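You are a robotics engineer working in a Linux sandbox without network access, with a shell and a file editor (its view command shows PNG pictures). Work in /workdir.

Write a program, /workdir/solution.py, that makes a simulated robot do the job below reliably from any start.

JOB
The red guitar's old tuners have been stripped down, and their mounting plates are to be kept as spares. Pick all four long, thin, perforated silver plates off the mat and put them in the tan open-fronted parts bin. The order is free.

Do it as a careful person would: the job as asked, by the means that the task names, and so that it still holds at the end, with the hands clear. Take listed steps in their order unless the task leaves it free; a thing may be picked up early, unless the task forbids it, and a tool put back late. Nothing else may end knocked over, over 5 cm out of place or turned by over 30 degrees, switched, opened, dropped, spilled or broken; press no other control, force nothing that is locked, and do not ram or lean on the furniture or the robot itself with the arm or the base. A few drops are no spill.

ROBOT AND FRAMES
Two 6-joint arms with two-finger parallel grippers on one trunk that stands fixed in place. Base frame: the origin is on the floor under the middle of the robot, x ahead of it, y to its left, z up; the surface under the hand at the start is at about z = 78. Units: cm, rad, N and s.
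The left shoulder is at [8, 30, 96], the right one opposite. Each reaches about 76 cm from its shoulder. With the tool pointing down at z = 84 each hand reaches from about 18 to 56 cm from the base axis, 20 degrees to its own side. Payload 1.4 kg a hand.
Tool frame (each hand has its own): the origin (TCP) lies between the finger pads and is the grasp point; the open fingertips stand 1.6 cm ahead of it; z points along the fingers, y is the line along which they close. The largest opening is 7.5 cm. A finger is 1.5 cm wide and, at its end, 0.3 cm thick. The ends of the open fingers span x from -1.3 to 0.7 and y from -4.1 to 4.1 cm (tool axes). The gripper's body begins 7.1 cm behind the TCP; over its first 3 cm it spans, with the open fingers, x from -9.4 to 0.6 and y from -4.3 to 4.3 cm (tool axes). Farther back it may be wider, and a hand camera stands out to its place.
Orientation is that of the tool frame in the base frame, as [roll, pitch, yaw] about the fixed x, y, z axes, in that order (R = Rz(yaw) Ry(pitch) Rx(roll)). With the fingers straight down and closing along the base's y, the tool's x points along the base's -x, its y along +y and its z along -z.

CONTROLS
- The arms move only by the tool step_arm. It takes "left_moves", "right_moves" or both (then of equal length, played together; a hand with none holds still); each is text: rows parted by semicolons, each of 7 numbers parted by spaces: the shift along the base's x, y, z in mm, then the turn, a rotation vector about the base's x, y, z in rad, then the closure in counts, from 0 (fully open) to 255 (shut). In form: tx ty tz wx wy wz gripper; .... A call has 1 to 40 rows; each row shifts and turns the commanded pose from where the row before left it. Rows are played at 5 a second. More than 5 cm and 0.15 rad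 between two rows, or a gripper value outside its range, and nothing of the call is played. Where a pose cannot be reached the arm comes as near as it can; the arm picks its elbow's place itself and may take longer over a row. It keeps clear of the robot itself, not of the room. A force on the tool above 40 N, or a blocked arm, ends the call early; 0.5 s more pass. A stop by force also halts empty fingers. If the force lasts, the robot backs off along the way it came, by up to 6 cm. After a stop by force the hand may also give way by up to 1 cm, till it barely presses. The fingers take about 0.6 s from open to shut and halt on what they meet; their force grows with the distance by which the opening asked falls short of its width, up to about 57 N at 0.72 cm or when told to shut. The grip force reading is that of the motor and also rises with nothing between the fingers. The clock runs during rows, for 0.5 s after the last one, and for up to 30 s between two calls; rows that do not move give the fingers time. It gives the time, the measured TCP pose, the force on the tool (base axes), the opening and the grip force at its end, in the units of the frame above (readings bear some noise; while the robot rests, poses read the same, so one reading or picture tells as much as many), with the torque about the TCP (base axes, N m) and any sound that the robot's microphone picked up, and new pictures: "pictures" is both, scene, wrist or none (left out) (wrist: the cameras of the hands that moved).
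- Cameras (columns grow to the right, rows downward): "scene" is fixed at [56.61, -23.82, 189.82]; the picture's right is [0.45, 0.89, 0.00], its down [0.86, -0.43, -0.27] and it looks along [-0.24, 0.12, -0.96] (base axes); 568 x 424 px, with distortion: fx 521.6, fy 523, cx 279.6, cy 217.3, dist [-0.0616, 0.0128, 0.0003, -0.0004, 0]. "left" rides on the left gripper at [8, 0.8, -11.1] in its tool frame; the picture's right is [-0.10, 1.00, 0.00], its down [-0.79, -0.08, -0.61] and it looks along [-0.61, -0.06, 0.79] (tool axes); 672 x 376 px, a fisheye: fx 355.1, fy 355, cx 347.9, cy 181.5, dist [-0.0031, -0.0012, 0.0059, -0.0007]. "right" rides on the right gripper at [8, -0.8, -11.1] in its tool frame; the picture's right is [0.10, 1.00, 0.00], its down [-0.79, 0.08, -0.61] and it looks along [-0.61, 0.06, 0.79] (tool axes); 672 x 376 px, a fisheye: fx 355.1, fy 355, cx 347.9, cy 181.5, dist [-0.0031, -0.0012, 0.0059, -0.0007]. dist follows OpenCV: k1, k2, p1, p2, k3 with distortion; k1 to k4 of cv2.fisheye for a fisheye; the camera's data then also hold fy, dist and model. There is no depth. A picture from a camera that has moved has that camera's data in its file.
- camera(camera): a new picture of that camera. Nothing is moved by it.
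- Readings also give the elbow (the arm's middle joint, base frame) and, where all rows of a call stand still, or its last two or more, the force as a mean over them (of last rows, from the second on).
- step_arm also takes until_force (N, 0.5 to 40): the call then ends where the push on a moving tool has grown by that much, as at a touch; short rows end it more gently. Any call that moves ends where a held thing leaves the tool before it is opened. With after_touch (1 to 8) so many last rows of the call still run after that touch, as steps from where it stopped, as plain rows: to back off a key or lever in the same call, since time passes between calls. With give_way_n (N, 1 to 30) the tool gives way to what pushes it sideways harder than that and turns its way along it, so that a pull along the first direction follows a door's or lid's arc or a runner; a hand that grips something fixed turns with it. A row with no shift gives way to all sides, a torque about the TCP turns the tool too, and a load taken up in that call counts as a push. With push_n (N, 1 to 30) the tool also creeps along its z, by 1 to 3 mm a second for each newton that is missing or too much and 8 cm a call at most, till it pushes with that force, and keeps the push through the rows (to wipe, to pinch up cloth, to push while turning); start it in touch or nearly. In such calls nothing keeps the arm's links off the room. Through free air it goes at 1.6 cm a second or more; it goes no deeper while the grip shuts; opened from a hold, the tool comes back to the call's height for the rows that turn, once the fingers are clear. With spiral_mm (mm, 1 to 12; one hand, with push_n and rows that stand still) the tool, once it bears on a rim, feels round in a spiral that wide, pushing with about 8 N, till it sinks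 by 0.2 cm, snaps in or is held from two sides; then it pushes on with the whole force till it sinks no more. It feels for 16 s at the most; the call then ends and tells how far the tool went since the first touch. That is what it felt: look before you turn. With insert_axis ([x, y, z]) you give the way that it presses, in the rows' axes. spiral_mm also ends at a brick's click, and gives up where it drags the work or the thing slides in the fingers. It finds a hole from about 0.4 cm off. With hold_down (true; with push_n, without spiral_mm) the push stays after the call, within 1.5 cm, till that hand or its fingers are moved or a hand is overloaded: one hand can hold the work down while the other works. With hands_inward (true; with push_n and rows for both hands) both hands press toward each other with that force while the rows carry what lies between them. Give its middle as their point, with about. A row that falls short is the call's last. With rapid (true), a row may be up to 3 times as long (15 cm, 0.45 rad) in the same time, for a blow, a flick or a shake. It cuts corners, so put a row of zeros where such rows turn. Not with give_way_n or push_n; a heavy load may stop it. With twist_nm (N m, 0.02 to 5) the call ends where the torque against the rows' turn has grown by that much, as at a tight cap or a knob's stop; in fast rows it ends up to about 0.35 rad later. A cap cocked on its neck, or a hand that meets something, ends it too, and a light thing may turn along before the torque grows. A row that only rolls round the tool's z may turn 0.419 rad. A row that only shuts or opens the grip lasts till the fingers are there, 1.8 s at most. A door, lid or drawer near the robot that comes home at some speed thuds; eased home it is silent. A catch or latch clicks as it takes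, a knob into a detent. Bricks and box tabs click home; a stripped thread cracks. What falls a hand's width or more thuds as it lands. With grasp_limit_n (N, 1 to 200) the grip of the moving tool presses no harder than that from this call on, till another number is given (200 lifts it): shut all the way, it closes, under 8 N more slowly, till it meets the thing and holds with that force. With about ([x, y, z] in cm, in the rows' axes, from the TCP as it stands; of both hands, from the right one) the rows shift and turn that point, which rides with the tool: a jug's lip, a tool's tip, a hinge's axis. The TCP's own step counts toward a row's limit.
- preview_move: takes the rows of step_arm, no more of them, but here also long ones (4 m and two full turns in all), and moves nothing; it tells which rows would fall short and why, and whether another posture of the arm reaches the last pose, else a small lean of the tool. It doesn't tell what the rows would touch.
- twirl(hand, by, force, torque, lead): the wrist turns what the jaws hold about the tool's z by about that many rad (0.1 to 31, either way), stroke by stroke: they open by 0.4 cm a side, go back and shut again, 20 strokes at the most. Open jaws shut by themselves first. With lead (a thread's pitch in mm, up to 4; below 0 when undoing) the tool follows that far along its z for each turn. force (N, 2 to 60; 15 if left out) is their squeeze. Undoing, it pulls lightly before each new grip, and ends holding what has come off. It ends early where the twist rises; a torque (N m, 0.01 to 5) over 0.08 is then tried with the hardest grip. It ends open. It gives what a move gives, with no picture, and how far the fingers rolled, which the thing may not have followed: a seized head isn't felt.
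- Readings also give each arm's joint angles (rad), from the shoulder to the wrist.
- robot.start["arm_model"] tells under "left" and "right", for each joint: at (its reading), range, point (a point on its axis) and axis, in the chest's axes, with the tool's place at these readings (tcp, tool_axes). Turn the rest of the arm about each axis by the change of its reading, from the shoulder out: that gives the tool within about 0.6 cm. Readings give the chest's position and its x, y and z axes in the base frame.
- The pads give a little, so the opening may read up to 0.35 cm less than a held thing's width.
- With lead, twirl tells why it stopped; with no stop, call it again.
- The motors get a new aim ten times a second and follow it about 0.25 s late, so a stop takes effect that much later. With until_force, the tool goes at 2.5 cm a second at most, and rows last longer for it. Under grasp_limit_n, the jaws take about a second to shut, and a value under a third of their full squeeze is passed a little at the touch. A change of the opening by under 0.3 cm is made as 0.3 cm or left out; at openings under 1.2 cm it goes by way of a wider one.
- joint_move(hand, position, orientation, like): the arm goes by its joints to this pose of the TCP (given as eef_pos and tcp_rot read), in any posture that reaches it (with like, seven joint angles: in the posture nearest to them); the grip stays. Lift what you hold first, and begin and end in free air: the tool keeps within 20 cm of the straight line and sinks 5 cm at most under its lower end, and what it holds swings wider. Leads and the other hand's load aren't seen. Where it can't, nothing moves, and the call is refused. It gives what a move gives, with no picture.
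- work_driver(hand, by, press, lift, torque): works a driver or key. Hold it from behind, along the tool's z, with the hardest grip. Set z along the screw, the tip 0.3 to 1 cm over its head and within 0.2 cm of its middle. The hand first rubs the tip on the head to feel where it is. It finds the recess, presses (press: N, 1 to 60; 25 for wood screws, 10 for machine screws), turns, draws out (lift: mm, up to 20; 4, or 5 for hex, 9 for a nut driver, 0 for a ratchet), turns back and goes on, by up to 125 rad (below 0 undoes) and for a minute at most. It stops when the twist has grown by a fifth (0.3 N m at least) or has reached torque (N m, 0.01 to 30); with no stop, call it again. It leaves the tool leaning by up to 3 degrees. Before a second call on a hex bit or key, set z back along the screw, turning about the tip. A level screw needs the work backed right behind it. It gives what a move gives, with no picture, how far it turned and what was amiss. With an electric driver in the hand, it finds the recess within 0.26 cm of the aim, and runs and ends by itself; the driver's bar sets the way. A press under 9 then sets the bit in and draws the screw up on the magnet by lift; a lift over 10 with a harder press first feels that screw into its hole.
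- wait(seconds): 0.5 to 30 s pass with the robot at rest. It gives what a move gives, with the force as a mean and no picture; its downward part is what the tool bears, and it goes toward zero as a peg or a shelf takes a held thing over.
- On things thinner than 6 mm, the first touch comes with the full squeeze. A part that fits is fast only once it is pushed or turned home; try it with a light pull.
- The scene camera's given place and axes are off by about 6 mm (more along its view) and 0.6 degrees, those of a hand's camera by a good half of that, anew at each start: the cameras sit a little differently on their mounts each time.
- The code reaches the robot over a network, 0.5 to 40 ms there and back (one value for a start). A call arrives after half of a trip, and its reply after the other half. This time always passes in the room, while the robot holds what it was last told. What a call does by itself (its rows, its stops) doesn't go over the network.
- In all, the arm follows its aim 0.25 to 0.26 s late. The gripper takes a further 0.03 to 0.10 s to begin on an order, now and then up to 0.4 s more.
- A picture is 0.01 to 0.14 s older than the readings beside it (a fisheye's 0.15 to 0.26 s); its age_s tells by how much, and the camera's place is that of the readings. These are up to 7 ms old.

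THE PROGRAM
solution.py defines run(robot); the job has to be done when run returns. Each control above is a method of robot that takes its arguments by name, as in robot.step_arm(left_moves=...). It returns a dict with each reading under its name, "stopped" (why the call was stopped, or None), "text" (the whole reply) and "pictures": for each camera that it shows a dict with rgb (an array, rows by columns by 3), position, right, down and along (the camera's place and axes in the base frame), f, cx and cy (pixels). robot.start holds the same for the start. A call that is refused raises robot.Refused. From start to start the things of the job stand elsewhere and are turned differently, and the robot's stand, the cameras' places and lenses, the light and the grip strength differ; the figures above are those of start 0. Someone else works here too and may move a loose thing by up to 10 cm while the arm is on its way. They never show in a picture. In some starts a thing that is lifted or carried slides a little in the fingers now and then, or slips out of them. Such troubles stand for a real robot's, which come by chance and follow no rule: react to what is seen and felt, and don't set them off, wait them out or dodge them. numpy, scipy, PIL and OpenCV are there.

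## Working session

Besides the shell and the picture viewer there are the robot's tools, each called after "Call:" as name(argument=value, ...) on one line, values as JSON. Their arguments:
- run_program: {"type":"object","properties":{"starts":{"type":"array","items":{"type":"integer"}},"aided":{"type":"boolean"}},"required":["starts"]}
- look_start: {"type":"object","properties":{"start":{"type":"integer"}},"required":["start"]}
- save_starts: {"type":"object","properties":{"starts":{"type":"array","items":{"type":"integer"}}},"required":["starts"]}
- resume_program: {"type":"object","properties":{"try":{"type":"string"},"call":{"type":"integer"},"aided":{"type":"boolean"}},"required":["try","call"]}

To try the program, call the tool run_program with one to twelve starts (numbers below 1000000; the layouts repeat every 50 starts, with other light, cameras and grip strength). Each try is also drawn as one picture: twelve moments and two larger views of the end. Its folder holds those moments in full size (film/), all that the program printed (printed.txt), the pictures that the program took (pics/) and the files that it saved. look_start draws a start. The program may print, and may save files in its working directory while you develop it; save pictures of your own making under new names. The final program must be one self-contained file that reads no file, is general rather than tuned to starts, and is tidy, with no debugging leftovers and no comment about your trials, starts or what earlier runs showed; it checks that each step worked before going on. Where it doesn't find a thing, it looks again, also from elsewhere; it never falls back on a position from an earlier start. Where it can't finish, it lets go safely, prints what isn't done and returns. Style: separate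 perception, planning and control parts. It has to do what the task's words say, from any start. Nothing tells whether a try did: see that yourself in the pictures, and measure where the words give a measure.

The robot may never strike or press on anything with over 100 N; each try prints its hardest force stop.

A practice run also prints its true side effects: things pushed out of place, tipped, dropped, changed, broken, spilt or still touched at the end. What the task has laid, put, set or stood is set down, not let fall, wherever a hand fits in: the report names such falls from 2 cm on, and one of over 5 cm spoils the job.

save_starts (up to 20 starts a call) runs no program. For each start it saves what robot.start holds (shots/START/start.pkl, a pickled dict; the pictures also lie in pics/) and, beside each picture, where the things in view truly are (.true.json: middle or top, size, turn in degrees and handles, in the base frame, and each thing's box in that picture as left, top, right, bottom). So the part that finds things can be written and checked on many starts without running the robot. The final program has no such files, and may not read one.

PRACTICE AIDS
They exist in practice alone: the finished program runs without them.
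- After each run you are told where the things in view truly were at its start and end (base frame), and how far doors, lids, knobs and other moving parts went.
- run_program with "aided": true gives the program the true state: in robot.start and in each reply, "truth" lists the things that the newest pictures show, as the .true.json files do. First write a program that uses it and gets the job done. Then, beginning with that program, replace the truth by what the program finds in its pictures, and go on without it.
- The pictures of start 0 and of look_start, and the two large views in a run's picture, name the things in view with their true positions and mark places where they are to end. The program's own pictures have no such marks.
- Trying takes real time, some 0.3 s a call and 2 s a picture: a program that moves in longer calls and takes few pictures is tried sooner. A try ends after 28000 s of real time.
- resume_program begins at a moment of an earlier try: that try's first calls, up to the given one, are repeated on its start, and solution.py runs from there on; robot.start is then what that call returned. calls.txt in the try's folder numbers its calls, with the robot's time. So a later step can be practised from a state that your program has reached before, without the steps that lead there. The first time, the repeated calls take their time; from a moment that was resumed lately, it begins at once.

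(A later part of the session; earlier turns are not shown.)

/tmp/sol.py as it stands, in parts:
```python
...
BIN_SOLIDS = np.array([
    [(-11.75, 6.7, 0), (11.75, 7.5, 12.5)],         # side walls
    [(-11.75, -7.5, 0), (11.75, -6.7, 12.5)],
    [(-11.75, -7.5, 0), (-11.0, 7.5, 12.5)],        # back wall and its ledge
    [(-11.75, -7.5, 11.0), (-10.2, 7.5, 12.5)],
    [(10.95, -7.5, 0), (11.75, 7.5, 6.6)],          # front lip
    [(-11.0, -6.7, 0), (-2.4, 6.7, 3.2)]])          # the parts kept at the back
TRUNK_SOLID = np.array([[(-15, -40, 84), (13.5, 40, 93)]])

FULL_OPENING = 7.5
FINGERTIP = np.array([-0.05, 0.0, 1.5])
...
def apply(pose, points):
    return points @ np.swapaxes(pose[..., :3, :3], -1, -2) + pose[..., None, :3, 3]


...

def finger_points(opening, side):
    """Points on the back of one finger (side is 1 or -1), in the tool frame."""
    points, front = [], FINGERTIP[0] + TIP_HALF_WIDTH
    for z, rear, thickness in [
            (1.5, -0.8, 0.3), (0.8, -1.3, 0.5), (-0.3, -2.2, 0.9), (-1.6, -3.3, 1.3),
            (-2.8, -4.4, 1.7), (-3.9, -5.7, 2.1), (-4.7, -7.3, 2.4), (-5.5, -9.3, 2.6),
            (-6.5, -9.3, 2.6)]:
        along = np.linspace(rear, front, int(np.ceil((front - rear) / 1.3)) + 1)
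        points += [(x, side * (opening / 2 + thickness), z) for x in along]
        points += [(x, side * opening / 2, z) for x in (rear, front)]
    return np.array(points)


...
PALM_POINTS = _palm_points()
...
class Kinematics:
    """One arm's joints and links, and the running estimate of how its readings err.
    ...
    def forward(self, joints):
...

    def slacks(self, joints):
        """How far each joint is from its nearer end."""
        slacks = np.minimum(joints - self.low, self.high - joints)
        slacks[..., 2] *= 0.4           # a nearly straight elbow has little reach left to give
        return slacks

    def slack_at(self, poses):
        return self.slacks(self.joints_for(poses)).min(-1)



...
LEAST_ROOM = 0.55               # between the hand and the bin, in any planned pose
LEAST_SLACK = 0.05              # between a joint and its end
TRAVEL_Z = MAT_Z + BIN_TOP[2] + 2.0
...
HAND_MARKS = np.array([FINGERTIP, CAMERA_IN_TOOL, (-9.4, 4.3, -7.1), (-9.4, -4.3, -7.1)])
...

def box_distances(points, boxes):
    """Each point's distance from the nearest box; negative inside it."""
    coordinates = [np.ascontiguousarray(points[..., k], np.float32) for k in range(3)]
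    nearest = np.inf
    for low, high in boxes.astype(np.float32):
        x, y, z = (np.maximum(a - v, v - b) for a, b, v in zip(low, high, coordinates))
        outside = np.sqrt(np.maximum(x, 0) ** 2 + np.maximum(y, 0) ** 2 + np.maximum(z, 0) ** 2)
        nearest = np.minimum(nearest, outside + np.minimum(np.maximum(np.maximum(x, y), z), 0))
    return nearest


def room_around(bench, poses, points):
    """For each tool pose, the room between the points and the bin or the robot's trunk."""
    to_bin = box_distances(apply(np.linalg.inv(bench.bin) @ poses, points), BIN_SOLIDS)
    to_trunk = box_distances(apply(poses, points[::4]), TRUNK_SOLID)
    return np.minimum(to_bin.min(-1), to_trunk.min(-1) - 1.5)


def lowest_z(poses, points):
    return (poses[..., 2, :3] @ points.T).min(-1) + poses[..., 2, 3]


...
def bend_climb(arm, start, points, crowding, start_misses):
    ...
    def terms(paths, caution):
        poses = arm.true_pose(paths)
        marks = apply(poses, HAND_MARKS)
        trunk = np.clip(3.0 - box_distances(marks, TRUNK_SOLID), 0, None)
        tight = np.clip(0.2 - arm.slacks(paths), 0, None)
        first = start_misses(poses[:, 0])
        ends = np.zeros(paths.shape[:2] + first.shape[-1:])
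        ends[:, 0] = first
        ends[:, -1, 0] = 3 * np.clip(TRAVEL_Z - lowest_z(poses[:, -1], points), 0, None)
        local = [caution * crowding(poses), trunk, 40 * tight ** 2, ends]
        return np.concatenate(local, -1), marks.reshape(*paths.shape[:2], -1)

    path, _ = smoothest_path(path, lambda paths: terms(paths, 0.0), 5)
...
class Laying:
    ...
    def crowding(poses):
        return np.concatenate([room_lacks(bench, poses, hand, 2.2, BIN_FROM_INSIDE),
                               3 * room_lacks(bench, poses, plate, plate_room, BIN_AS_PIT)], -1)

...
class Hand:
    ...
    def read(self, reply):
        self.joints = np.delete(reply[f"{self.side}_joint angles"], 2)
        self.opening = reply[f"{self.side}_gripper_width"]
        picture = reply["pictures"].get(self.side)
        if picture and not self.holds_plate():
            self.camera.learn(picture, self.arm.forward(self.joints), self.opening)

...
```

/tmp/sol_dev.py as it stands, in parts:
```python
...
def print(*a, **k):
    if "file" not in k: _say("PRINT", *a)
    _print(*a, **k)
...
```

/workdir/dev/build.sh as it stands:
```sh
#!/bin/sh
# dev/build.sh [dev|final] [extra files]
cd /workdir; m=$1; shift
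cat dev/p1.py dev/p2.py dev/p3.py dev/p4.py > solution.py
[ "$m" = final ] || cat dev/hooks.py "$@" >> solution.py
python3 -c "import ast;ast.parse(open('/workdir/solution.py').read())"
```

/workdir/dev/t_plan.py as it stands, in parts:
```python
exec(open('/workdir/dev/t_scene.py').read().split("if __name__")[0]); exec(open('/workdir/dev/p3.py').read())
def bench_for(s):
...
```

```bash
cd /workdir; python3 - <<'EOF'
import re
p1 = open('dev/p1.py').read(); p3 = open('dev/p3.py').read()
a, b = p3.index("def box_distances("), p3.index("def room_around(")
box = p3[a:b]; p3 = p3[:a] + p3[b:]
p1 = p1.replace("def finger_points(", box + "def finger_points(")
p1 = p1.replace("TRUNK_SOLID = np.array([[(-15, -40, 84), (13.5, 40, 93)]])\n",
 "# The robot stops a hand short of its own trunk, at about these boxes.\nTRUNK_SOLIDS = np.array([[(-15, -44, 0), (18.0, 44, 86.5)], [(-15, -36, 0), (12.0, 36, 101.5)]])\n")
old = p1[p1.index("    def slacks(self, joints):"):p1.index("    def slack_at(")]
p1 = p1.replace(old, '''    def slacks(self, joints):
        """How far each joint is from its nearer end and, last, the hand from the trunk (in dm)."""
        slacks = np.minimum(joints - self.low, self.high - joints)
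        slacks[..., 2] *= 0.4           # a nearly straight elbow has little reach left to give
        hand = apply(self.forward(joints), np.vstack([PALM_POINTS[::3], FINGERTIP]))
        to_trunk = box_distances(hand, TRUNK_SOLIDS).min(-1, keepdims=True)
        return np.concatenate([slacks, to_trunk / 10], -1)

''')
old = p3[p3.index("def room_around("):p3.index("def lowest_z(")]
p3 = p3.replace(old, '''def room_around(bench, poses, points):
    """For each tool pose, the room between the points and the bin."""
    return box_distances(apply(np.linalg.inv(bench.bin) @ poses, points), BIN_SOLIDS).min(-1)


''')
p3 = p3.replace('''        marks = apply(poses, HAND_MARKS)
        trunk = np.clip(3.0 - box_distances(marks, TRUNK_SOLID), 0, None)
''', '')
p3 = p3.replace('''        local = [caution * crowding(poses), trunk, 40 * tight ** 2, ends]
        return np.concatenate(local, -1), marks.reshape(*paths.shape[:2], -1)
''', '''        return (np.concatenate([caution * crowding(poses), 40 * tight ** 2, ends], -1),
                apply(poses, HAND_MARKS).reshape(*paths.shape[:2], -1))
''')
p3 = p3.replace("LEAST_SLACK = 0.05              # between a joint and its end", "LEAST_SLACK = 0.05              # see Kinematics.slacks")
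open('dev/p1.py','w').write(p1); open('dev/p3.py','w').write(p3)
EOF
grep -n TRUNK dev/p?.py; cat dev/t_plan.py; cat dev/p1.py dev/p2.py dev/p3.py dev/p4.py > /tmp/sol.py; python3 -c "
import sys; sys.path.insert(0,'/tmp'); from sol import *; print(PALM_POINTS.shape)"
```

```text
dev/p1.py:47:TRUNK_SOLIDS = np.array([[(-15, -44, 0), (18.0, 44, 86.5)], [(-15, -36, 0), (12.0, 36, 101.5)]])
dev/p1.py:226:        to_trunk = box_distances(hand, TRUNK_SOLIDS).min(-1, keepdims=True)
exec(open('/workdir/dev/t_scene.py').read().split("if __name__")[0]); exec(open('/workdir/dev/p3.py').read())
def bench_for(s):
    st=lib.load(s); T=lib.truth(s); f=glob.glob('/workdir/runs/006_start%d/park.pkl'%(s+50))
    pic=pickle.load(open(f[0],'rb'))['pictures']['scene'] if f else st['pictures']['scene']
    b=survey(View(pic)); TT=T+lib.truth(s,'left')+lib.truth(s,'right')
    for t in TT:
        if t['name']=='tuner plate' and not any(np.linalg.norm(p[:2,3]-t['centre'][:2])<4 for p in b.plates): b.plates.append(flat_pose(*t['centre'],np.radians(t['yaw'])))
    if not f: b.bulky_room[:]=9; b.bare_room[:]=9
    return b,[Kinematics(st,h) for h in('left','right')]
def describe(t,b):
    if t is None: return 'NONE'
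    d=t.down; tip=apply(d,FINGERTIP[None])[0]; flip=-d[0,0] if t.slide is None else 1
    pitch=np.degrees(np.arctan2(-d[2,0],-d[2,2]))
    if t.slide is not None: return '%s RAKE c%.1f at %s by %s lean %s room %.1f'%(t.side[0],t.cost,tip[:2].round(1),t.slide[:2].round(1),np.degrees([-d[:2,2]@t.slide[:2]/np.linalg.norm(t.slide),np.arctan2(-d[2,0],-d[2,2]),d[2,1]]).round(),room_around(b,(t.plate@d)[None],hand_points(t.opening))[0])
    return '%s%s c%.1f s%.1f p%.0f room%.1f'%(t.side[0],'' if t.slide is None else ' RAKE',t.cost,tip[0]*np.sign(flip),pitch,room_around(b,(t.plate@d)[None],hand_points(t.opening))[0])
if __name__=='__main__':
  for s in map(int,sys.argv[1:]):
    b,arms=bench_for(s); t0=time.time(); o=[]
    for k,p in enumerate(b.plates):
        ot=b.plates[:k]+b.plates[k+1:]; t=plan_pinch(arms,b,p,ot); txt=describe(t,b)
        if t is None or t.cost>6.5: txt+=' / '+describe(plan_rake(arms,b,p,ot),b)
        if t is not None:
            arm=arms[t.side=='right']; L=plan_laying(arm,b,np.linalg.inv(t.down))
            if L is None or L.cost>RESTAGE_COST:
                g=plan_staging(arms,arm,replace(b,plates=ot),np.linalg.inv(t.down)); txt+=' STAGE '+(str(g.plate[:2,3])+' -> '+describe(plan_pinch(arms,b,g.plate,ot),b) if g else 'NONE')
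        o.append(txt)
    print(s,' | '.join(o),'%.0fs'%(time.time()-t0),flush=True)
(242, 3)
```

```bash
cd /workdir; sed -i 's/b=survey(View(pic));/b=survey(View(pic),None);/' dev/t_plan.py; nproc; for g in "0 1 6" "7 9 10" "17 18 19" "3 11 15"; do OMP_NUM_THREADS=1 python3 dev/t_plan.py $g & done; wait
```

```text
2
17 r c2.2 s-1.2 p33 room2.2 | l c0.9 s-1.1 p25 room3.2 | r c0.9 s-1.3 p8 room2.6 | l c0.8 s0.7 p16 room7.2 7s
3 l c0.9 s-1.1 p16 room2.5 | l c0.8 s0.7 p16 room6.9 | r c1.5 s2.4 p33 room2.5 | r c9.7 s-1.2 p33 room0.7 / r RAKE c5.5 at [-0.7 -2.3] by [0.  4.4] lean [21. 14. 21.] room 1.3 9s
0 r c1.1 s1.3 p-8 room2.3 | r c0.8 s0.7 p16 room8.2 | r c0.8 s0.5 p8 room3.4 | r c3.3 s2.3 p8 room3.8 11s
7 l c6.9 s0.7 p16 room3.1 / l RAKE c10.4 at [0.  2.3] by [ 0. -7.] lean [ 0. -0.  0.] room 3.8 | r c0.8 s0.7 p16 room2.9 | l c0.9 s-0.5 p-8 room3.1 | r c0.8 s0.5 p8 room4.6 13s
1 r c4.5 s-2.9 p16 room1.8 | l c4.1 s2.4 p40 room7.3 | r c2.5 s-3.6 p-0 room2.3 | r c1.2 s0.5 p8 room2.4 7s
18 NONE / r RAKE c9.2 at [-0.6 -2.4] by [0. 7.] lean [29. 40. 21.] room 0.9 | r c1.3 s-3.1 p8 room2.6 | l c1.0 s-1.1 p25 room2.3 | l c0.8 s0.7 p16 room7.1 12s
19 NONE / r RAKE c27.7 at [7.8 0. ] by [-5.  0.] lean [-0. -0. 21.] room 1.6 | l c2.4 s-2.5 p-16 room2.5 | l c6.8 s-1.2 p40 room1.3 / l RAKE c4.3 at [0. 3.] by [ 0.  -4.4] lean [ 14. -14.   0.] room 1.5 | l c0.8 s0.7 p16 room12.8 4s
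9 l c1.0 s2.5 p25 room2.9 | l c7.0 s2.5 p25 room7.8 / l RAKE c6.8 at [7.4 0. ] by [-5.  0.] lean [  0.  -0. -12.] room 17.9 | l c3.5 s2.4 p40 room2.0 | l c7.6 s-1.3 p8 room6.6 / r RAKE c12.5 at [-7.9 -0.5] by [9. 0.] lean [ 10. -14.   0.] room 9.7 15s
11 r c6.9 s4.2 p33 room1.4 / r RAKE c5.6 at [ 0. -3.] by [0.  4.4] lean [ 8. -0. 21.] room 2.7 | l c1.1 s2.5 p25 room3.1 | l c1.1 s2.5 p25 room4.6 | l c1.1 s2.5 p25 room3.6 21s
6 r c1.0 s-1.1 p25 room2.6 | r c1.0 s-1.1 p25 room6.0 | r c1.0 s-1.1 p25 room8.8 | l c2.0 s2.5 p25 room3.7 16s
10 r c2.5 s-1.2 p33 room2.1 | l c1.4 s2.5 p25 room2.3 | r c0.8 s0.7 p16 room2.4 | r c0.9 s0.5 p8 room4.5 7s
15 r c6.5 s-1.2 p33 room3.8 / r RAKE c11.2 at [0.6 2.1] by [ 0.  -4.4] lean [ 0. 40.  0.] room 1.8 STAGE [44. -6.] -> l c2.8 s4.2 p33 room2.4 | l c2.4 s4.2 p33 room5.7 | l c2.4 s4.2 p33 room9.8 | l c3.1 s4.2 p40 room6.4 14s
```

```bash
cd /workdir; dev/build.sh dev
```

```text
(no output)
```

Call:
run_program(starts=[169,100,101,107,109,110], aided=true)

```text
start 169: the program ran to its end; ended at 367 s after 162 calls; force stops 0; side effects: none; picture: runs/019_start169/film.png
truly, at the start (base frame, cm): tuner plate middle [54.4, -8.6, 78.2], turned 176.0 degrees; parts bin middle [48.0, 2.0, 84.2], turned -90.0 degrees; tuner plate middle [30.7, -9.4, 78.2], turned -173.0 degrees; tuner plate middle [48.8, 14.8, 78.2], turned 165.0 degrees; tuner plate middle [43.5, 29.1, 78.2], turned -158.0 degrees; steel parts dish middle [66.0, 32.0, 80.1], turned -90.0 degrees; stock tuner key middle [51.5, 5.7, 79.6], turned to 0.0 degrees (shut 0.0, open 360.0); stock tuner key middle [55.0, 5.6, 79.6], turned to 0.0 degrees (shut 0.0, open 360.0); stock tuner middle [51.7, 3.4, 79.5], turned 145.0 degrees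; stock tuner middle [51.8, -2.1, 79.5], turned 154.0 degrees; red guitar low E-string tuning key middle [69.3, -41.4, 85.0], turned to 0.0 degrees (shut 0.0, open 360.0); stock tuner middle [55.9, 3.4, 79.5], turned 163.0 degrees; red guitar A-string tuning key middle [71.5, -38.3, 84.5], turned to 0.0 degrees (shut 0.0, open 360.0); stock tuner key middle [51.1, 0.2, 79.6], turned to 0.0 degrees (shut 0.0, open 360.0); stock tuner middle [56.0, -2.0, 79.5], turned 172.0 degrees; low E tuner middle [71.6, -42.6, 85.0], turned to -0.0 degrees (shut -1.0, open 1.0)
truly, at the end (base frame, cm): tuner plate middle [44.0, 1.1, 79.2], turned 180.0 degrees; parts bin middle [48.0, 2.0, 84.2], turned -90.0 degrees; tuner plate middle [44.0, 1.0, 78.6], turned 1.0 degrees; tuner plate middle [44.7, 2.8, 79.0], turned -177.0 degrees; tuner plate middle [44.1, 3.2, 78.6], turned 178.0 degrees; red guitar's saddle middle [34.7, -94.8, 88.3], turned -128.0 degrees; red cutaway guitar middle [54.2, -69.4, 83.3], turned -128.0 degrees
truly, parts that move: stock tuner key turns from 0 (shut) to 360 (open) degrees: 0 at the start, 0 to 0 on the way, 0 at the end; stock tuner key turns from 0 (shut) to 360 (open) degrees: 0 at the start, 0 to 0 on the way, 0 at the end; red guitar low E-string tuning key turns from 0 (shut) to 360 (open) degrees: 0 at the start, 0 to 0 on the way, 0 at the end; red guitar A-string tuning key turns from 0 (shut) to 360 (open) degrees: 0 at the start, 0 to 0 on the way, 0 at the end; stock tuner key turns from 0 (shut) to 360 (open) degrees: 0 at the start, 0 to 0 on the way, 0 at the end; low E tuner turns from -1 (shut) to 1 (open) degrees: -0 at the start, -0 to -0 on the way, -0 at the end; low E string post turns from 0 (shut) to 360 (open)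 degrees: -0 at the start, -0 to -0 on the way, -0 at the end; red guitar D-string tuning key turns from 0 (shut) to 360 (open) degrees: 0 at the start, 0 to 0 on the way, 0 at the end
All four plates were laid in the bin, and none is left on the mat.

start 100: the program ran to its end; ended at 208 s after 98 calls; force stops 0; side effects: none; picture: runs/019_start100/film.png
truly, at the start (base frame, cm): tuner plate middle [31.0, -45.5, 78.2], turned -66.0 degrees; parts bin middle [33.4, -23.7, 84.2], turned -157.0 degrees; tuner plate middle [21.6, -36.8, 78.2], turned -75.0 degrees; tuner plate middle [54.7, -21.4, 78.2], turned -55.0 degrees; tuner plate middle [39.5, -1.6, 78.2], turned -151.0 degrees; red guitar low E-string tuning key middle [19.7, -71.2, 85.0], turned to 0.0 degrees (shut 0.0, open 360.0); red guitar A-string tuning key middle [23.5, -70.6, 84.5], turned to 0.0 degrees (shut 0.0, open 360.0); low E tuner middle [20.6, -73.7, 85.0], turned to -0.0 degrees (shut -1.0, open 1.0); low E string post middle [21.1, -73.7, 86.7], turned to -0.0 degrees (shut 0.0, open 360.0); A tuner middle [24.3, -73.1, 84.4], turned to -0.0 degrees (shut -1.0, open 1.0); A string post middle [24.9, -73.2, 86.2], turned to -0.0 degrees (shut 0.0, open 360.0); tuner washer middle [28.8, -69.3, 78.0], turned 151.0 degrees; tuner washer middle [27.6, -70.5, 78.0], turned 94.0 degrees; tuner washer middle [29.4, -71.5, 78.0], turned -20.0 degrees; loose string post middle [33.1, -65.7, 78.3], turned 151.0 degrees; tuner washer middle [28.2, -73.4, 78.0], turned 37.0 degrees
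truly, at the end (base frame, cm): tuner plate middle [32.7, -19.3, 79.0], turned -66.0 degrees; parts bin middle [33.4, -23.7, 84.2], turned -157.0 degrees; tuner plate middle [30.6, -20.4, 78.9], turned -63.0 degrees; tuner plate middle [31.0, -20.3, 78.6], turned -62.0 degrees; tuner plate middle [33.3, -19.5, 78.7], turned 112.0 degrees; red guitar low E-string tuning key middle [19.7, -71.2, 85.0], turned to 0.0 degrees (shut 0.0, open 360.0); low E string post middle [21.1, -73.7, 86.7], turned to -0.0 degrees (shut 0.0, open 360.0); red guitar A-string tuning key middle [23.5, -70.6, 84.5], turned to 0.0 degrees (shut 0.0, open 360.0); A string post middle [24.9, -73.2, 86.2], turned to -0.0 degrees (shut 0.0, open 360.0); high E string post middle [21.8, -78.6, 86.7], turned to 0.0 degrees (shut 0.0, open 360.0); A tuner middle [24.3, -73.1, 84.4], turned to -0.0 degrees (shut -1.0, open 1.0); red guitar D-string tuning key middle [27.3, -69.9, 83.9], turned to 0.0 degrees (shut 0.0, open 360.0); B string post middle [25.5, -78.2, 86.2], turned to 0.0 degrees (shut 0.0, open 360.0); D string post middle [28.7, -72.5, 85.7], turned to -0.0 degrees (shut 0.0, open 360.0); red guitar high E-string tuning key middle [21.1, -81.4, 85.0], turned to -0.0 degrees (shut 0.0, open 360.0); red guitar B-string tuning key middle [24.8, -81.0, 84.4], turned to -0.0 degrees (shut 0.0, open 360.0)
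truly, parts that move: red guitar low E-string tuning key turns from 0 (shut) to 360 (open) degrees: 0 at the start, 0 to 0 on the way, 0 at the end; red guitar A-string tuning key turns from 0 (shut) to 360 (open) degrees: 0 at the start, 0 to 0 on the way, 0 at the end; low E tuner turns from -1 (shut) to 1 (open) degrees: -0 at the start, -0 to -0 on the way, -0 at the end; low E string post turns from 0 (shut) to 360 (open) degrees: -0 at the start, -0 to -0 on the way, -0 at the end; A tuner turns from -1 (shut) to 1 (open) degrees: -0 at the start, -0 to -0 on the way, -0 at the end; A string post turns from 0 (shut) to 360 (open) degrees: -0 at the start, -0 to -0 on the way, -0 at the end; high E string post turns from 0 (shut) to 360 (open) degrees: 0 at the start, 0 to 0 on the way, 0 at the end; B string post turns from 0 (shut) to 360 (open) degrees: 0 at the start, 0 to 0 on the way, 0 at the end
All four plates were laid in the bin, and none is left on the mat.

start 101: the program ran to its end; ended at 257 s after 117 calls; force stops 0; side effects: none; picture: runs/019_start101/film.png
truly, at the start (base frame, cm): tuner plate middle [48.3, -24.9, 78.2], turned 18.0 degrees; parts bin middle [44.5, -9.0, 84.2], turned 76.0 degrees; tuner plate middle [27.4, -20.9, 78.2], turned -90.0 degrees; tuner plate middle [62.7, 6.1, 78.2], turned 169.0 degrees; tuner plate middle [38.2, 9.6, 78.2], turned 128.0 degrees; stock tuner key middle [40.2, -11.7, 79.6], turned to 0.0 degrees (shut 0.0, open 360.0); stock tuner key middle [36.8, -10.7, 79.6], turned to 0.0 degrees (shut 0.0, open 360.0); stock tuner middle [40.6, -9.4, 79.5], turned -49.0 degrees; stock tuner middle [36.4, -8.4, 79.5], turned -31.0 degrees; stock tuner key middle [41.9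, -6.4, 79.6], turned to 0.0 degrees (shut 0.0, open 360.0); stock tuner key middle [38.5, -5.3, 79.6], turned to 0.0 degrees (shut 0.0, open 360.0); stock tuner middle [41.9, -4.1, 79.5], turned -40.0 degrees; stock tuner middle [37.8, -3.1, 79.5], turned -22.0 degrees; steel parts dish middle [66.0, 22.0, 80.1], turned -90.0 degrees; polishing cloth middle [64.0, 48.0, 78.7], its own corners [[55.2, 53.3, 78.3], [57.1, 39.8, 78.6], [72.9, 41.7, 78.7], [70.8, 56.5, 78.4]], 95% lying open; loose string post middle [73.9, -27.4, 78.3], turned -151.0 degrees
truly, at the end (base frame, cm): tuner plate middle [49.4, -9.1, 79.3], turned -5.0 degrees; parts bin middle [44.5, -9.0, 84.2], turned 76.0 degrees; tuner plate middle [48.4, -10.7, 78.6], turned 167.0 degrees; tuner plate middle [49.3, -11.4, 79.2], turned 156.0 degrees; tuner plate middle [47.9, -9.7, 78.8], turned 164.0 degrees; red cutaway guitar middle [54.2, -79.4, 83.3], turned -128.0 degrees
truly, parts that move: stock tuner key turns from 0 (shut) to 360 (open) degrees: 0 at the start, 0 to 0 on the way, 0 at the end; stock tuner key turns from 0 (shut) to 360 (open) degrees: 0 at the start, 0 to 0 on the way, 0 at the end; stock tuner key turns from 0 (shut) to 360 (open) degrees: 0 at the start, 0 to 0 on the way, 0 at the end; stock tuner key turns from 0 (shut) to 360 (open) degrees: 0 at the start, 0 to 0 on the way, 0 at the end; red guitar low E-string tuning key turns from 0 (shut) to 360 (open) degrees: 0 at the start, 0 to 0 on the way, 0 at the end; red guitar A-string tuning key turns from 0 (shut) to 360 (open) degrees: 0 at the start, 0 to 0 on the way, 0 at the end; stock tuner post turns from 0 (shut) to 360 (open) degrees: 0 at the start, 0 to 0 on the way, 0 at the end; stock tuner post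 turns from 0 (shut) to 360 (open) degrees: 0 at the start, 0 to 0 on the way, 0 at the end
right hand: the plate isn't where it was
All four plates were laid in the bin, and none is left on the mat.

start 107: the program ran to its end; ended at 239 s after 105 calls; force stops 0; side effects: none; picture: runs/019_start107/film.png
truly, at the start (base frame, cm): tuner plate middle [48.8, -15.5, 78.2], turned -9.0 degrees; parts bin middle [42.5, 4.7, 84.2], turned -9.0 degrees; tuner plate middle [29.4, -13.8, 78.2], turned 148.0 degrees; tuner plate middle [45.3, 24.6, 78.2], turned -162.0 degrees; tuner plate middle [28.2, 25.5, 78.2], turned -73.0 degrees; stock tuner key middle [40.1, 12.2, 79.6], turned to 0.0 degrees (shut 0.0, open 360.0); stock tuner middle [42.3, 12.8, 79.5], turned -116.0 degrees; stock tuner key middle [45.6, 11.0, 79.6], turned to 0.0 degrees (shut 0.0, open 360.0); stock tuner middle [47.7, 11.9, 79.5], turned -107.0 degrees; stock tuner key middle [39.4, 8.7, 79.6], turned to 0.0 degrees (shut 0.0, open 360.0); stock tuner middle [41.7, 8.6, 79.5], turned -134.0 degrees; stock tuner key middle [44.8, 7.5, 79.6], turned to 0.0 degrees (shut 0.0, open 360.0); stock tuner middle [47.1, 7.8, 79.5], turned -125.0 degrees; steel parts dish middle [66.0, 32.0, 80.1], turned -90.0 degrees; red guitar low E-string tuning key middle [69.3, -41.4, 85.0], turned to 0.0 degrees (shut 0.0, open 360.0); red guitar A-string tuning key middle [71.5, -38.3, 84.5], turned to 0.0 degrees (shut 0.0, open 360.0)
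truly, at the end (base frame, cm): tuner plate middle [40.8, 0.6, 78.6], turned 80.0 degrees; parts bin middle [42.5, 4.7, 84.2], turned -9.0 degrees; tuner plate middle [41.1, 0.4, 79.1], turned -101.0 degrees; tuner plate middle [42.5, 0.3, 78.7], turned 80.0 degrees; tuner plate middle [42.0, 0.4, 79.3], turned -100.0 degrees; red guitar's saddle middle [34.7, -94.8, 88.3], turned -128.0 degrees; red cutaway guitar middle [54.2, -69.4, 83.3], turned -128.0 degrees
truly, parts that move: stock tuner key turns from 0 (shut) to 360 (open) degrees: 0 at the start, 0 to 0 on the way, 0 at the end; stock tuner key turns from 0 (shut) to 360 (open) degrees: 0 at the start, 0 to 0 on the way, 0 at the end; stock tuner key turns from 0 (shut) to 360 (open) degrees: 0 at the start, 0 to 0 on the way, 0 at the end; stock tuner key turns from 0 (shut) to 360 (open) degrees: 0 at the start, 0 to 0 on the way, 0 at the end; red guitar low E-string tuning key turns from 0 (shut) to 360 (open) degrees: 0 at the start, 0 to 0 on the way, 0 at the end; red guitar A-string tuning key turns from 0 (shut) to 360 (open) degrees: 0 at the start, 0 to 0 on the way, 0 at the end; low E tuner turns from -1 (shut) to 1 (open) degrees: -0 at the start, -0 to -0 on the way, -0 at the end; low E string post turns from 0 (shut) to 360 (open) degrees: -0 at the start, -0 to -0 on the way, -0 at the end
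All four plates were laid in the bin, and none is left on the mat.

start 109: the program ran to its end; ended at 390 s after 173 calls; force stops 0; side effects: none; picture: runs/019_start109/film.png
truly, at the start (base frame, cm): tuner plate middle [52.4, -7.1, 78.2], turned 166.0 degrees; parts bin middle [51.8, 9.3, 84.2], turned 103.0 degrees; tuner plate middle [30.1, -8.6, 78.2], turned 4.0 degrees; tuner plate middle [54.7, 38.3, 78.2], turned 78.0 degrees; tuner plate middle [45.9, 25.5, 78.2], turned 173.0 degrees; stock tuner middle [43.2, 11.5, 79.5], turned 5.0 degrees; stock tuner middle [47.2, 12.4, 79.5], turned -13.0 degrees; stock tuner key middle [44.8, 9.8, 79.6], turned to 0.0 degrees (shut 0.0, open 360.0); stock tuner key middle [48.3, 10.4, 79.6], turned to 0.0 degrees (shut 0.0, open 360.0); stock tuner middle [44.4, 6.1, 79.5], turned -4.0 degrees; stock tuner middle [48.5, 7.1, 79.5], turned -22.0 degrees; stock tuner key middle [45.8, 4.3, 79.6], turned to 0.0 degrees (shut 0.0, open 360.0); stock tuner key middle [49.2, 4.9, 79.6], turned to 0.0 degrees (shut 0.0, open 360.0); steel parts dish middle [66.0, 37.0, 80.1], turned -90.0 degrees; red guitar low E-string tuning key middle [69.3, -36.4, 85.0], turned to 0.0 degrees (shut 0.0, open 360.0); red guitar A-string tuning key middle [71.5, -33.3, 84.5], turned to 0.0 degrees (shut 0.0, open 360.0)
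truly, at the end (base frame, cm): tuner plate middle [56.8, 10.9, 78.8], turned -168.0 degrees; parts bin middle [51.8, 9.3, 84.2], turned 103.0 degrees; tuner plate middle [56.6, 11.2, 79.0], turned 12.0 degrees; tuner plate middle [57.3, 8.4, 78.9], turned 4.0 degrees; tuner plate middle [56.1, 9.4, 78.6], turned -165.0 degrees; red guitar's saddle middle [34.7, -89.8, 88.3], turned -128.0 degrees; red cutaway guitar middle [54.2, -64.4, 83.3], turned -128.0 degrees
truly, parts that move: stock tuner key turns from 0 (shut) to 360 (open) degrees: 0 at the start, 0 to 0 on the way, 0 at the end; stock tuner key turns from 0 (shut) to 360 (open) degrees: 0 at the start, 0 to 0 on the way, 0 at the end; stock tuner key turns from 0 (shut) to 360 (open) degrees: 0 at the start, 0 to 0 on the way, 0 at the end; stock tuner key turns from 0 (shut) to 360 (open) degrees: 0 at the start, 0 to 0 on the way, 0 at the end; red guitar low E-string tuning key turns from 0 (shut) to 360 (open) degrees: 0 at the start, 0 to 0 on the way, 0 at the end; red guitar A-string tuning key turns from 0 (shut) to 360 (open) degrees: 0 at the start, 0 to 0 on the way, 0 at the end; low E tuner turns from -1 (shut) to 1 (open) degrees: -0 at the start, -0 to -0 on the way, -0 at the end; low E string post turns from 0 (shut) to 360 (open) degrees: -0 at the start, -0 to -0 on the way, -0 at the end
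left hand: the plate has left the fingers
left hand: the plate has left the fingers
left hand: the plate has left the fingers
All four plates were laid in the bin, and none is left on the mat.

start 110: the program ran to its end; ended at 226 s after 100 calls; force stops 0; side effects: none; picture: runs/019_start110/film.png
truly, at the start (base frame, cm): tuner plate middle [58.2, -20.2, 78.2], turned 11.0 degrees; parts bin middle [51.0, -6.0, 84.2], turned -94.0 degrees; tuner plate middle [32.9, -16.1, 78.2], turned 101.0 degrees; tuner plate middle [47.3, 8.8, 78.2], turned -165.0 degrees; tuner plate middle [30.0, 5.9, 78.2], turned -146.0 degrees; stock tuner middle [54.4, -10.3, 79.5], turned 150.0 degrees; stock tuner key middle [54.0, -8.1, 79.6], turned to 0.0 degrees (shut 0.0, open 360.0); stock tuner middle [58.6, -10.6, 79.5], turned 168.0 degrees; steel parts dish middle [66.0, 27.0, 80.1], turned -90.0 degrees; stock tuner key middle [57.5, -8.6, 79.6], turned to 0.0 degrees (shut 0.0, open 360.0); stock tuner middle [54.8, -4.9, 79.5], turned 141.0 degrees; stock tuner middle [59.0, -5.2, 79.5], turned 159.0 degrees; stock tuner key middle [54.8, -2.6, 79.6], turned to 0.0 degrees (shut 0.0, open 360.0); stock tuner key middle [58.2, -3.0, 79.6], turned to 0.0 degrees (shut 0.0, open 360.0); red guitar low E-string tuning key middle [69.3, -46.4, 85.0], turned to 0.0 degrees (shut 0.0, open 360.0); red guitar A-string tuning key middle [71.5, -43.3, 84.5], turned to 0.0 degrees (shut 0.0, open 360.0)
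truly, at the end (base frame, cm): tuner plate middle [47.5, -7.1, 79.2], turned 0.0 degrees; parts bin middle [51.0, -6.0, 84.2], turned -94.0 degrees; tuner plate middle [46.7, -6.5, 78.8], turned 179.0 degrees; tuner plate middle [47.2, -5.7, 79.2], turned 178.0 degrees; tuner plate middle [47.2, -5.3, 78.6], turned 175.0 degrees; red cutaway guitar middle [54.2, -74.4, 83.3], turned -128.0 degrees
truly, parts that move: stock tuner key turns from 0 (shut) to 360 (open) degrees: 0 at the start, 0 to 0 on the way, 0 at the end; stock tuner key turns from 0 (shut) to 360 (open) degrees: 0 at the start, 0 to 0 on the way, 0 at the end; stock tuner key turns from 0 (shut) to 360 (open) degrees: 0 at the start, 0 to 0 on the way, 0 at the end; stock tuner key turns from 0 (shut) to 360 (open) degrees: 0 at the start, 0 to 0 on the way, 0 at the end; red guitar low E-string tuning key turns from 0 (shut) to 360 (open) degrees: 0 at the start, 0 to 0 on the way, 0 at the end; red guitar A-string tuning key turns from 0 (shut) to 360 (open) degrees: 0 at the start, 0 to 0 on the way, 0 at the end; red guitar D-string tuning key turns from 0 (shut) to 360 (open) degrees: 0 at the start, 0 to 0 on the way, 0 at the end; stock tuner post turns from 0 (shut) to 360 (open) degrees: 0 at the start, 0 to 0 on the way, 0 at the end
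All four plates were laid in the bin, and none is left on the mat.
```

```bash
cd /workdir; grep -E "TEXT|FRESH" runs/019*/log.txt | cut -c1-200; grep -E "TOUCH|STAGE|PRINT|survey|LAY|STOP|opening 0|pressed" runs/019_start109/log.txt | cut -c1-170; grep -A1 "STOP" runs/019_start109/log.txt | cut -c200-520
```

```text
 10.5 #5 survey [50.8   9.82] 12 [(44.8, 26.3, 173), (51.2, -6.7, 166), (53.8, 39.2, 77), (28.7, -8.0, 3)] laid 0
 24.4 #9 survey [50.8   9.83] 12 [(44.8, 26.3, 173), (51.2, -6.7, 166), (53.8, 39.2, 77), (28.7, -8.0, 3)] laid 0
 41.2 #13 survey [50.8   9.82] 12 [(44.8, 26.3, 173), (53.8, 39.2, 77), (51.2, -6.7, 166), (28.7, -8.0, 3)] laid 0
 41.2 #13 TOUCH left  plate [44.84 26.32] cost 1.1 at [ 2.48 -0.  ] pitch 25 roll 0 room 3.1 slack 0.46
 67.0 #26 pressed h-0.09 over 0.95 slid [-0.02 -0.03] F [-0.5, 0.5, 5.8]
 68.4 #27 opening 0.0 1.72
 70.7 #28 STOP t: 70.7 / left_eef_pos: [47.84, 25.22, 87.35] / left_tcp_rot: [-3.105, 0.441, 3.011] / left_ft_force: [0.2, 0.8, -0.5] / left_ft_torque: [0.02, 0.01, 0.03]
 70.7 #28 PRINT left hand: the plate has left the fingers
 77.2 #31 survey [50.8   9.83] 12 [(46.3, 26.2, 172), (53.8, 39.2, 77), (51.2, -6.7, 166), (28.7, -8.0, 3)] laid 0
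 77.2 #31 TOUCH left  plate [46.25 26.17] cost 2.8 at [-3.06  0.  ] pitch 8 roll 0 room 3.6 slack 0.49
100.6 #41 pressed h0.05 over 1.04 slid [0.06 0.03] F [0.4, -0.1, 5.9]
101.9 #42 opening 0.0 1.72
104.0 #43 STOP t: 104.0 / left_eef_pos: [44.11, 25.68, 86.13] / left_tcp_rot: [-3.096, 0.143, 3.011] / left_ft_force: [0.1, 0.1, -0.4] / left_ft_torque: [0.01, 0.03, -0.0
104.0 #43 PRINT left hand: the plate has left the fingers
110.5 #46 survey [50.8   9.83] 12 [(45.5, 26.5, 170), (51.2, -6.7, 166), (53.8, 39.2, 77), (28.7, -8.0, 3)] laid 0
110.5 #46 TOUCH left  plate [45.48 26.48] cost 3.1 at [ 4.23 -0.  ] pitch 33 roll 0 room 2.7 slack 0.42
133.5 #56 pressed h-0.05 over 1.00 slid [0.14 0.08] F [-1.5, -0.3, 5.9]
134.9 #57 opening 0.0 1.72
138.0 #58 LAY cost 1.3 room 1.5 at [ 4.13 -0.84  0.96]
145.5 #63 pressed h0.37 over 1.26 slid [ 0.1  -0.04] F [-0.2, 0.3, 4.1]
157.3 #68 survey [50.8   9.83] 12 [(53.8, 39.2, 77), (51.2, -6.7, 166), (28.7, -8.0, 3)] laid 1
157.3 #68 TOUCH left  plate [51.24 -6.69] cost 3.6 at [ 2.37 -0.  ] pitch 40 roll 0 room 2.0 slack 0.21
184.4 #80 pressed h-0.12 over 1.18 slid [ 0.1  -0.09] F [0.7, -1.0, 3.7]
185.7 #81 opening 0.0 1.72
188.9 #82 LAY cost 1.6 room 1.1 at [4.36 0.67 1.03]
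198.3 #88 pressed h0.78 over 1.77 slid [ 0.42 -0.2 ] F [-3.8, 2.1, 3.7]
211.3 #93 survey [50.8   9.83] 12 [(53.8, 39.2, 77), (28.7, -8.0, 3)] laid 2
211.3 #93 TOUCH left  plate [53.82 39.19] cost 4.2 at [-2.91  0.01] pitch 16 roll -4 room 4.9 slack 0.32
231.9 #103 pressed h-0.13 over 0.99 slid [-0.01 -0.  ] F [-1.1, 0.0, 4.0]
233.2 #104 opening 0.0 1.72
236.4 #105 LAY cost 2.9 room 0.9 at [ 4.35 -1.67  1.64]
244.7 #110 pressed h0.48 over 0.70 slid [0.11 0.03] F [9.4, -3.4, 2.8]
255.6 #115 survey [50.81  9.82] 12 [(28.7, -8.1, 3)] laid 3
255.6 #115 TOUCH left  plate [28.68 -8.05] cost 4.1 at [4.28 0.  ] pitch 25 roll 0 room 4.2 slack 0.30
276.1 #123 pressed h0.06 over 1.27 slid [-0.01  0.02] F [-0.6, 0.0, 4.7]
277.4 #124 opening 0.0 1.72
279.2 #125 STOP t: 279.2 / left_eef_pos: [33.6, -8.78, 84.75] / left_tcp_rot: [-3.091, 0.389, -3.074] / left_ft_force: [-0.5, 0.4, 0.2] / left_ft_torque: [0.03, 0.01, -0.
279.2 #125 PRINT left hand: the plate has left the fingers
288.9 #128 survey [50.8   9.82] 12 [(28.5, -7.6, 3)] laid 3
288.9 #128 TOUCH right  plate [28.49 -7.63] cost 6.3 at [3.6 0. ] pitch -0 roll 0 room 2.6 slack 0.50
312.0 #139 pressed h-0.33 over 0.67 slid [-0.19 -0.05] F [-2.4, -2.0, 5.4]
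313.3 #140 opening 0.0 1.72
316.5 #141 STAGE
316.5 #141 TOUCH right  plate [44. -9.] cost 1.8 at [3.39 0.  ] pitch -1 roll -0 room 3.7 slack 0.27
328.6 #146 pressed h-0.30 over 0.81 slid [-0.03  0.18] F [5.7, 2.3, 3.9]
340.0 #151 survey [50.8   9.83] 12 [(43.8, -9.2, 135)] laid 3
340.0 #151 TOUCH left  plate [43.85 -9.19] cost 1.6 at [ 2.43 -0.  ] pitch 33 roll 0 room 3.3 slack 0.27
363.9 #160 pressed h-0.07 over 1.30 slid [-0.06 -0.1 ] F [0.4, -0.7, 4.1]
365.2 #161 opening 0.0 1.72
368.3 #162 LAY cost 1.1 room 1.3 at [4.3  0.63 0.82]
377.7 #168 pressed h1.29 over 1.92 slid [ 0.25 -0.3 ] F [-0.1, -0.4, 5.1]
389.7 #173 survey [50.8   9.82] 12 [] laid 4
389.7 #173 PRINT All four plates were laid in the bin, and none is left on the mat.
left_finger_force: 38.9 / left_joint angles: [0.096, 0.405, 0.0, 1.784, 0.513, 1.518, -0.031] / left_elbow: [18.4, 28.79, 120.31] / ri stopped in row 8 (left hand): the held thing left the tool; the commanded pose is now the measured one


/ left_finger_force: 39.2 / left_joint angles: [0.094, 0.536, 0.0, 1.606, 0.859, 1.52, -0.037] / left_elbow: [21.38, 28.5, 118.72] / r stopped in row 6 (left hand): the held thing left the tool; the commanded pose is now the measured one


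 / left_finger_force: 38.2 / left_joint angles: [0.984, 0.731, 0.0, 1.349, 0.815, 1.88, 1.004] / left_elbow: [16.89, 13.71, 115.71] / r stopped in row 5 (left hand): the held thing left the tool; the commanded pose is now the measured one
```

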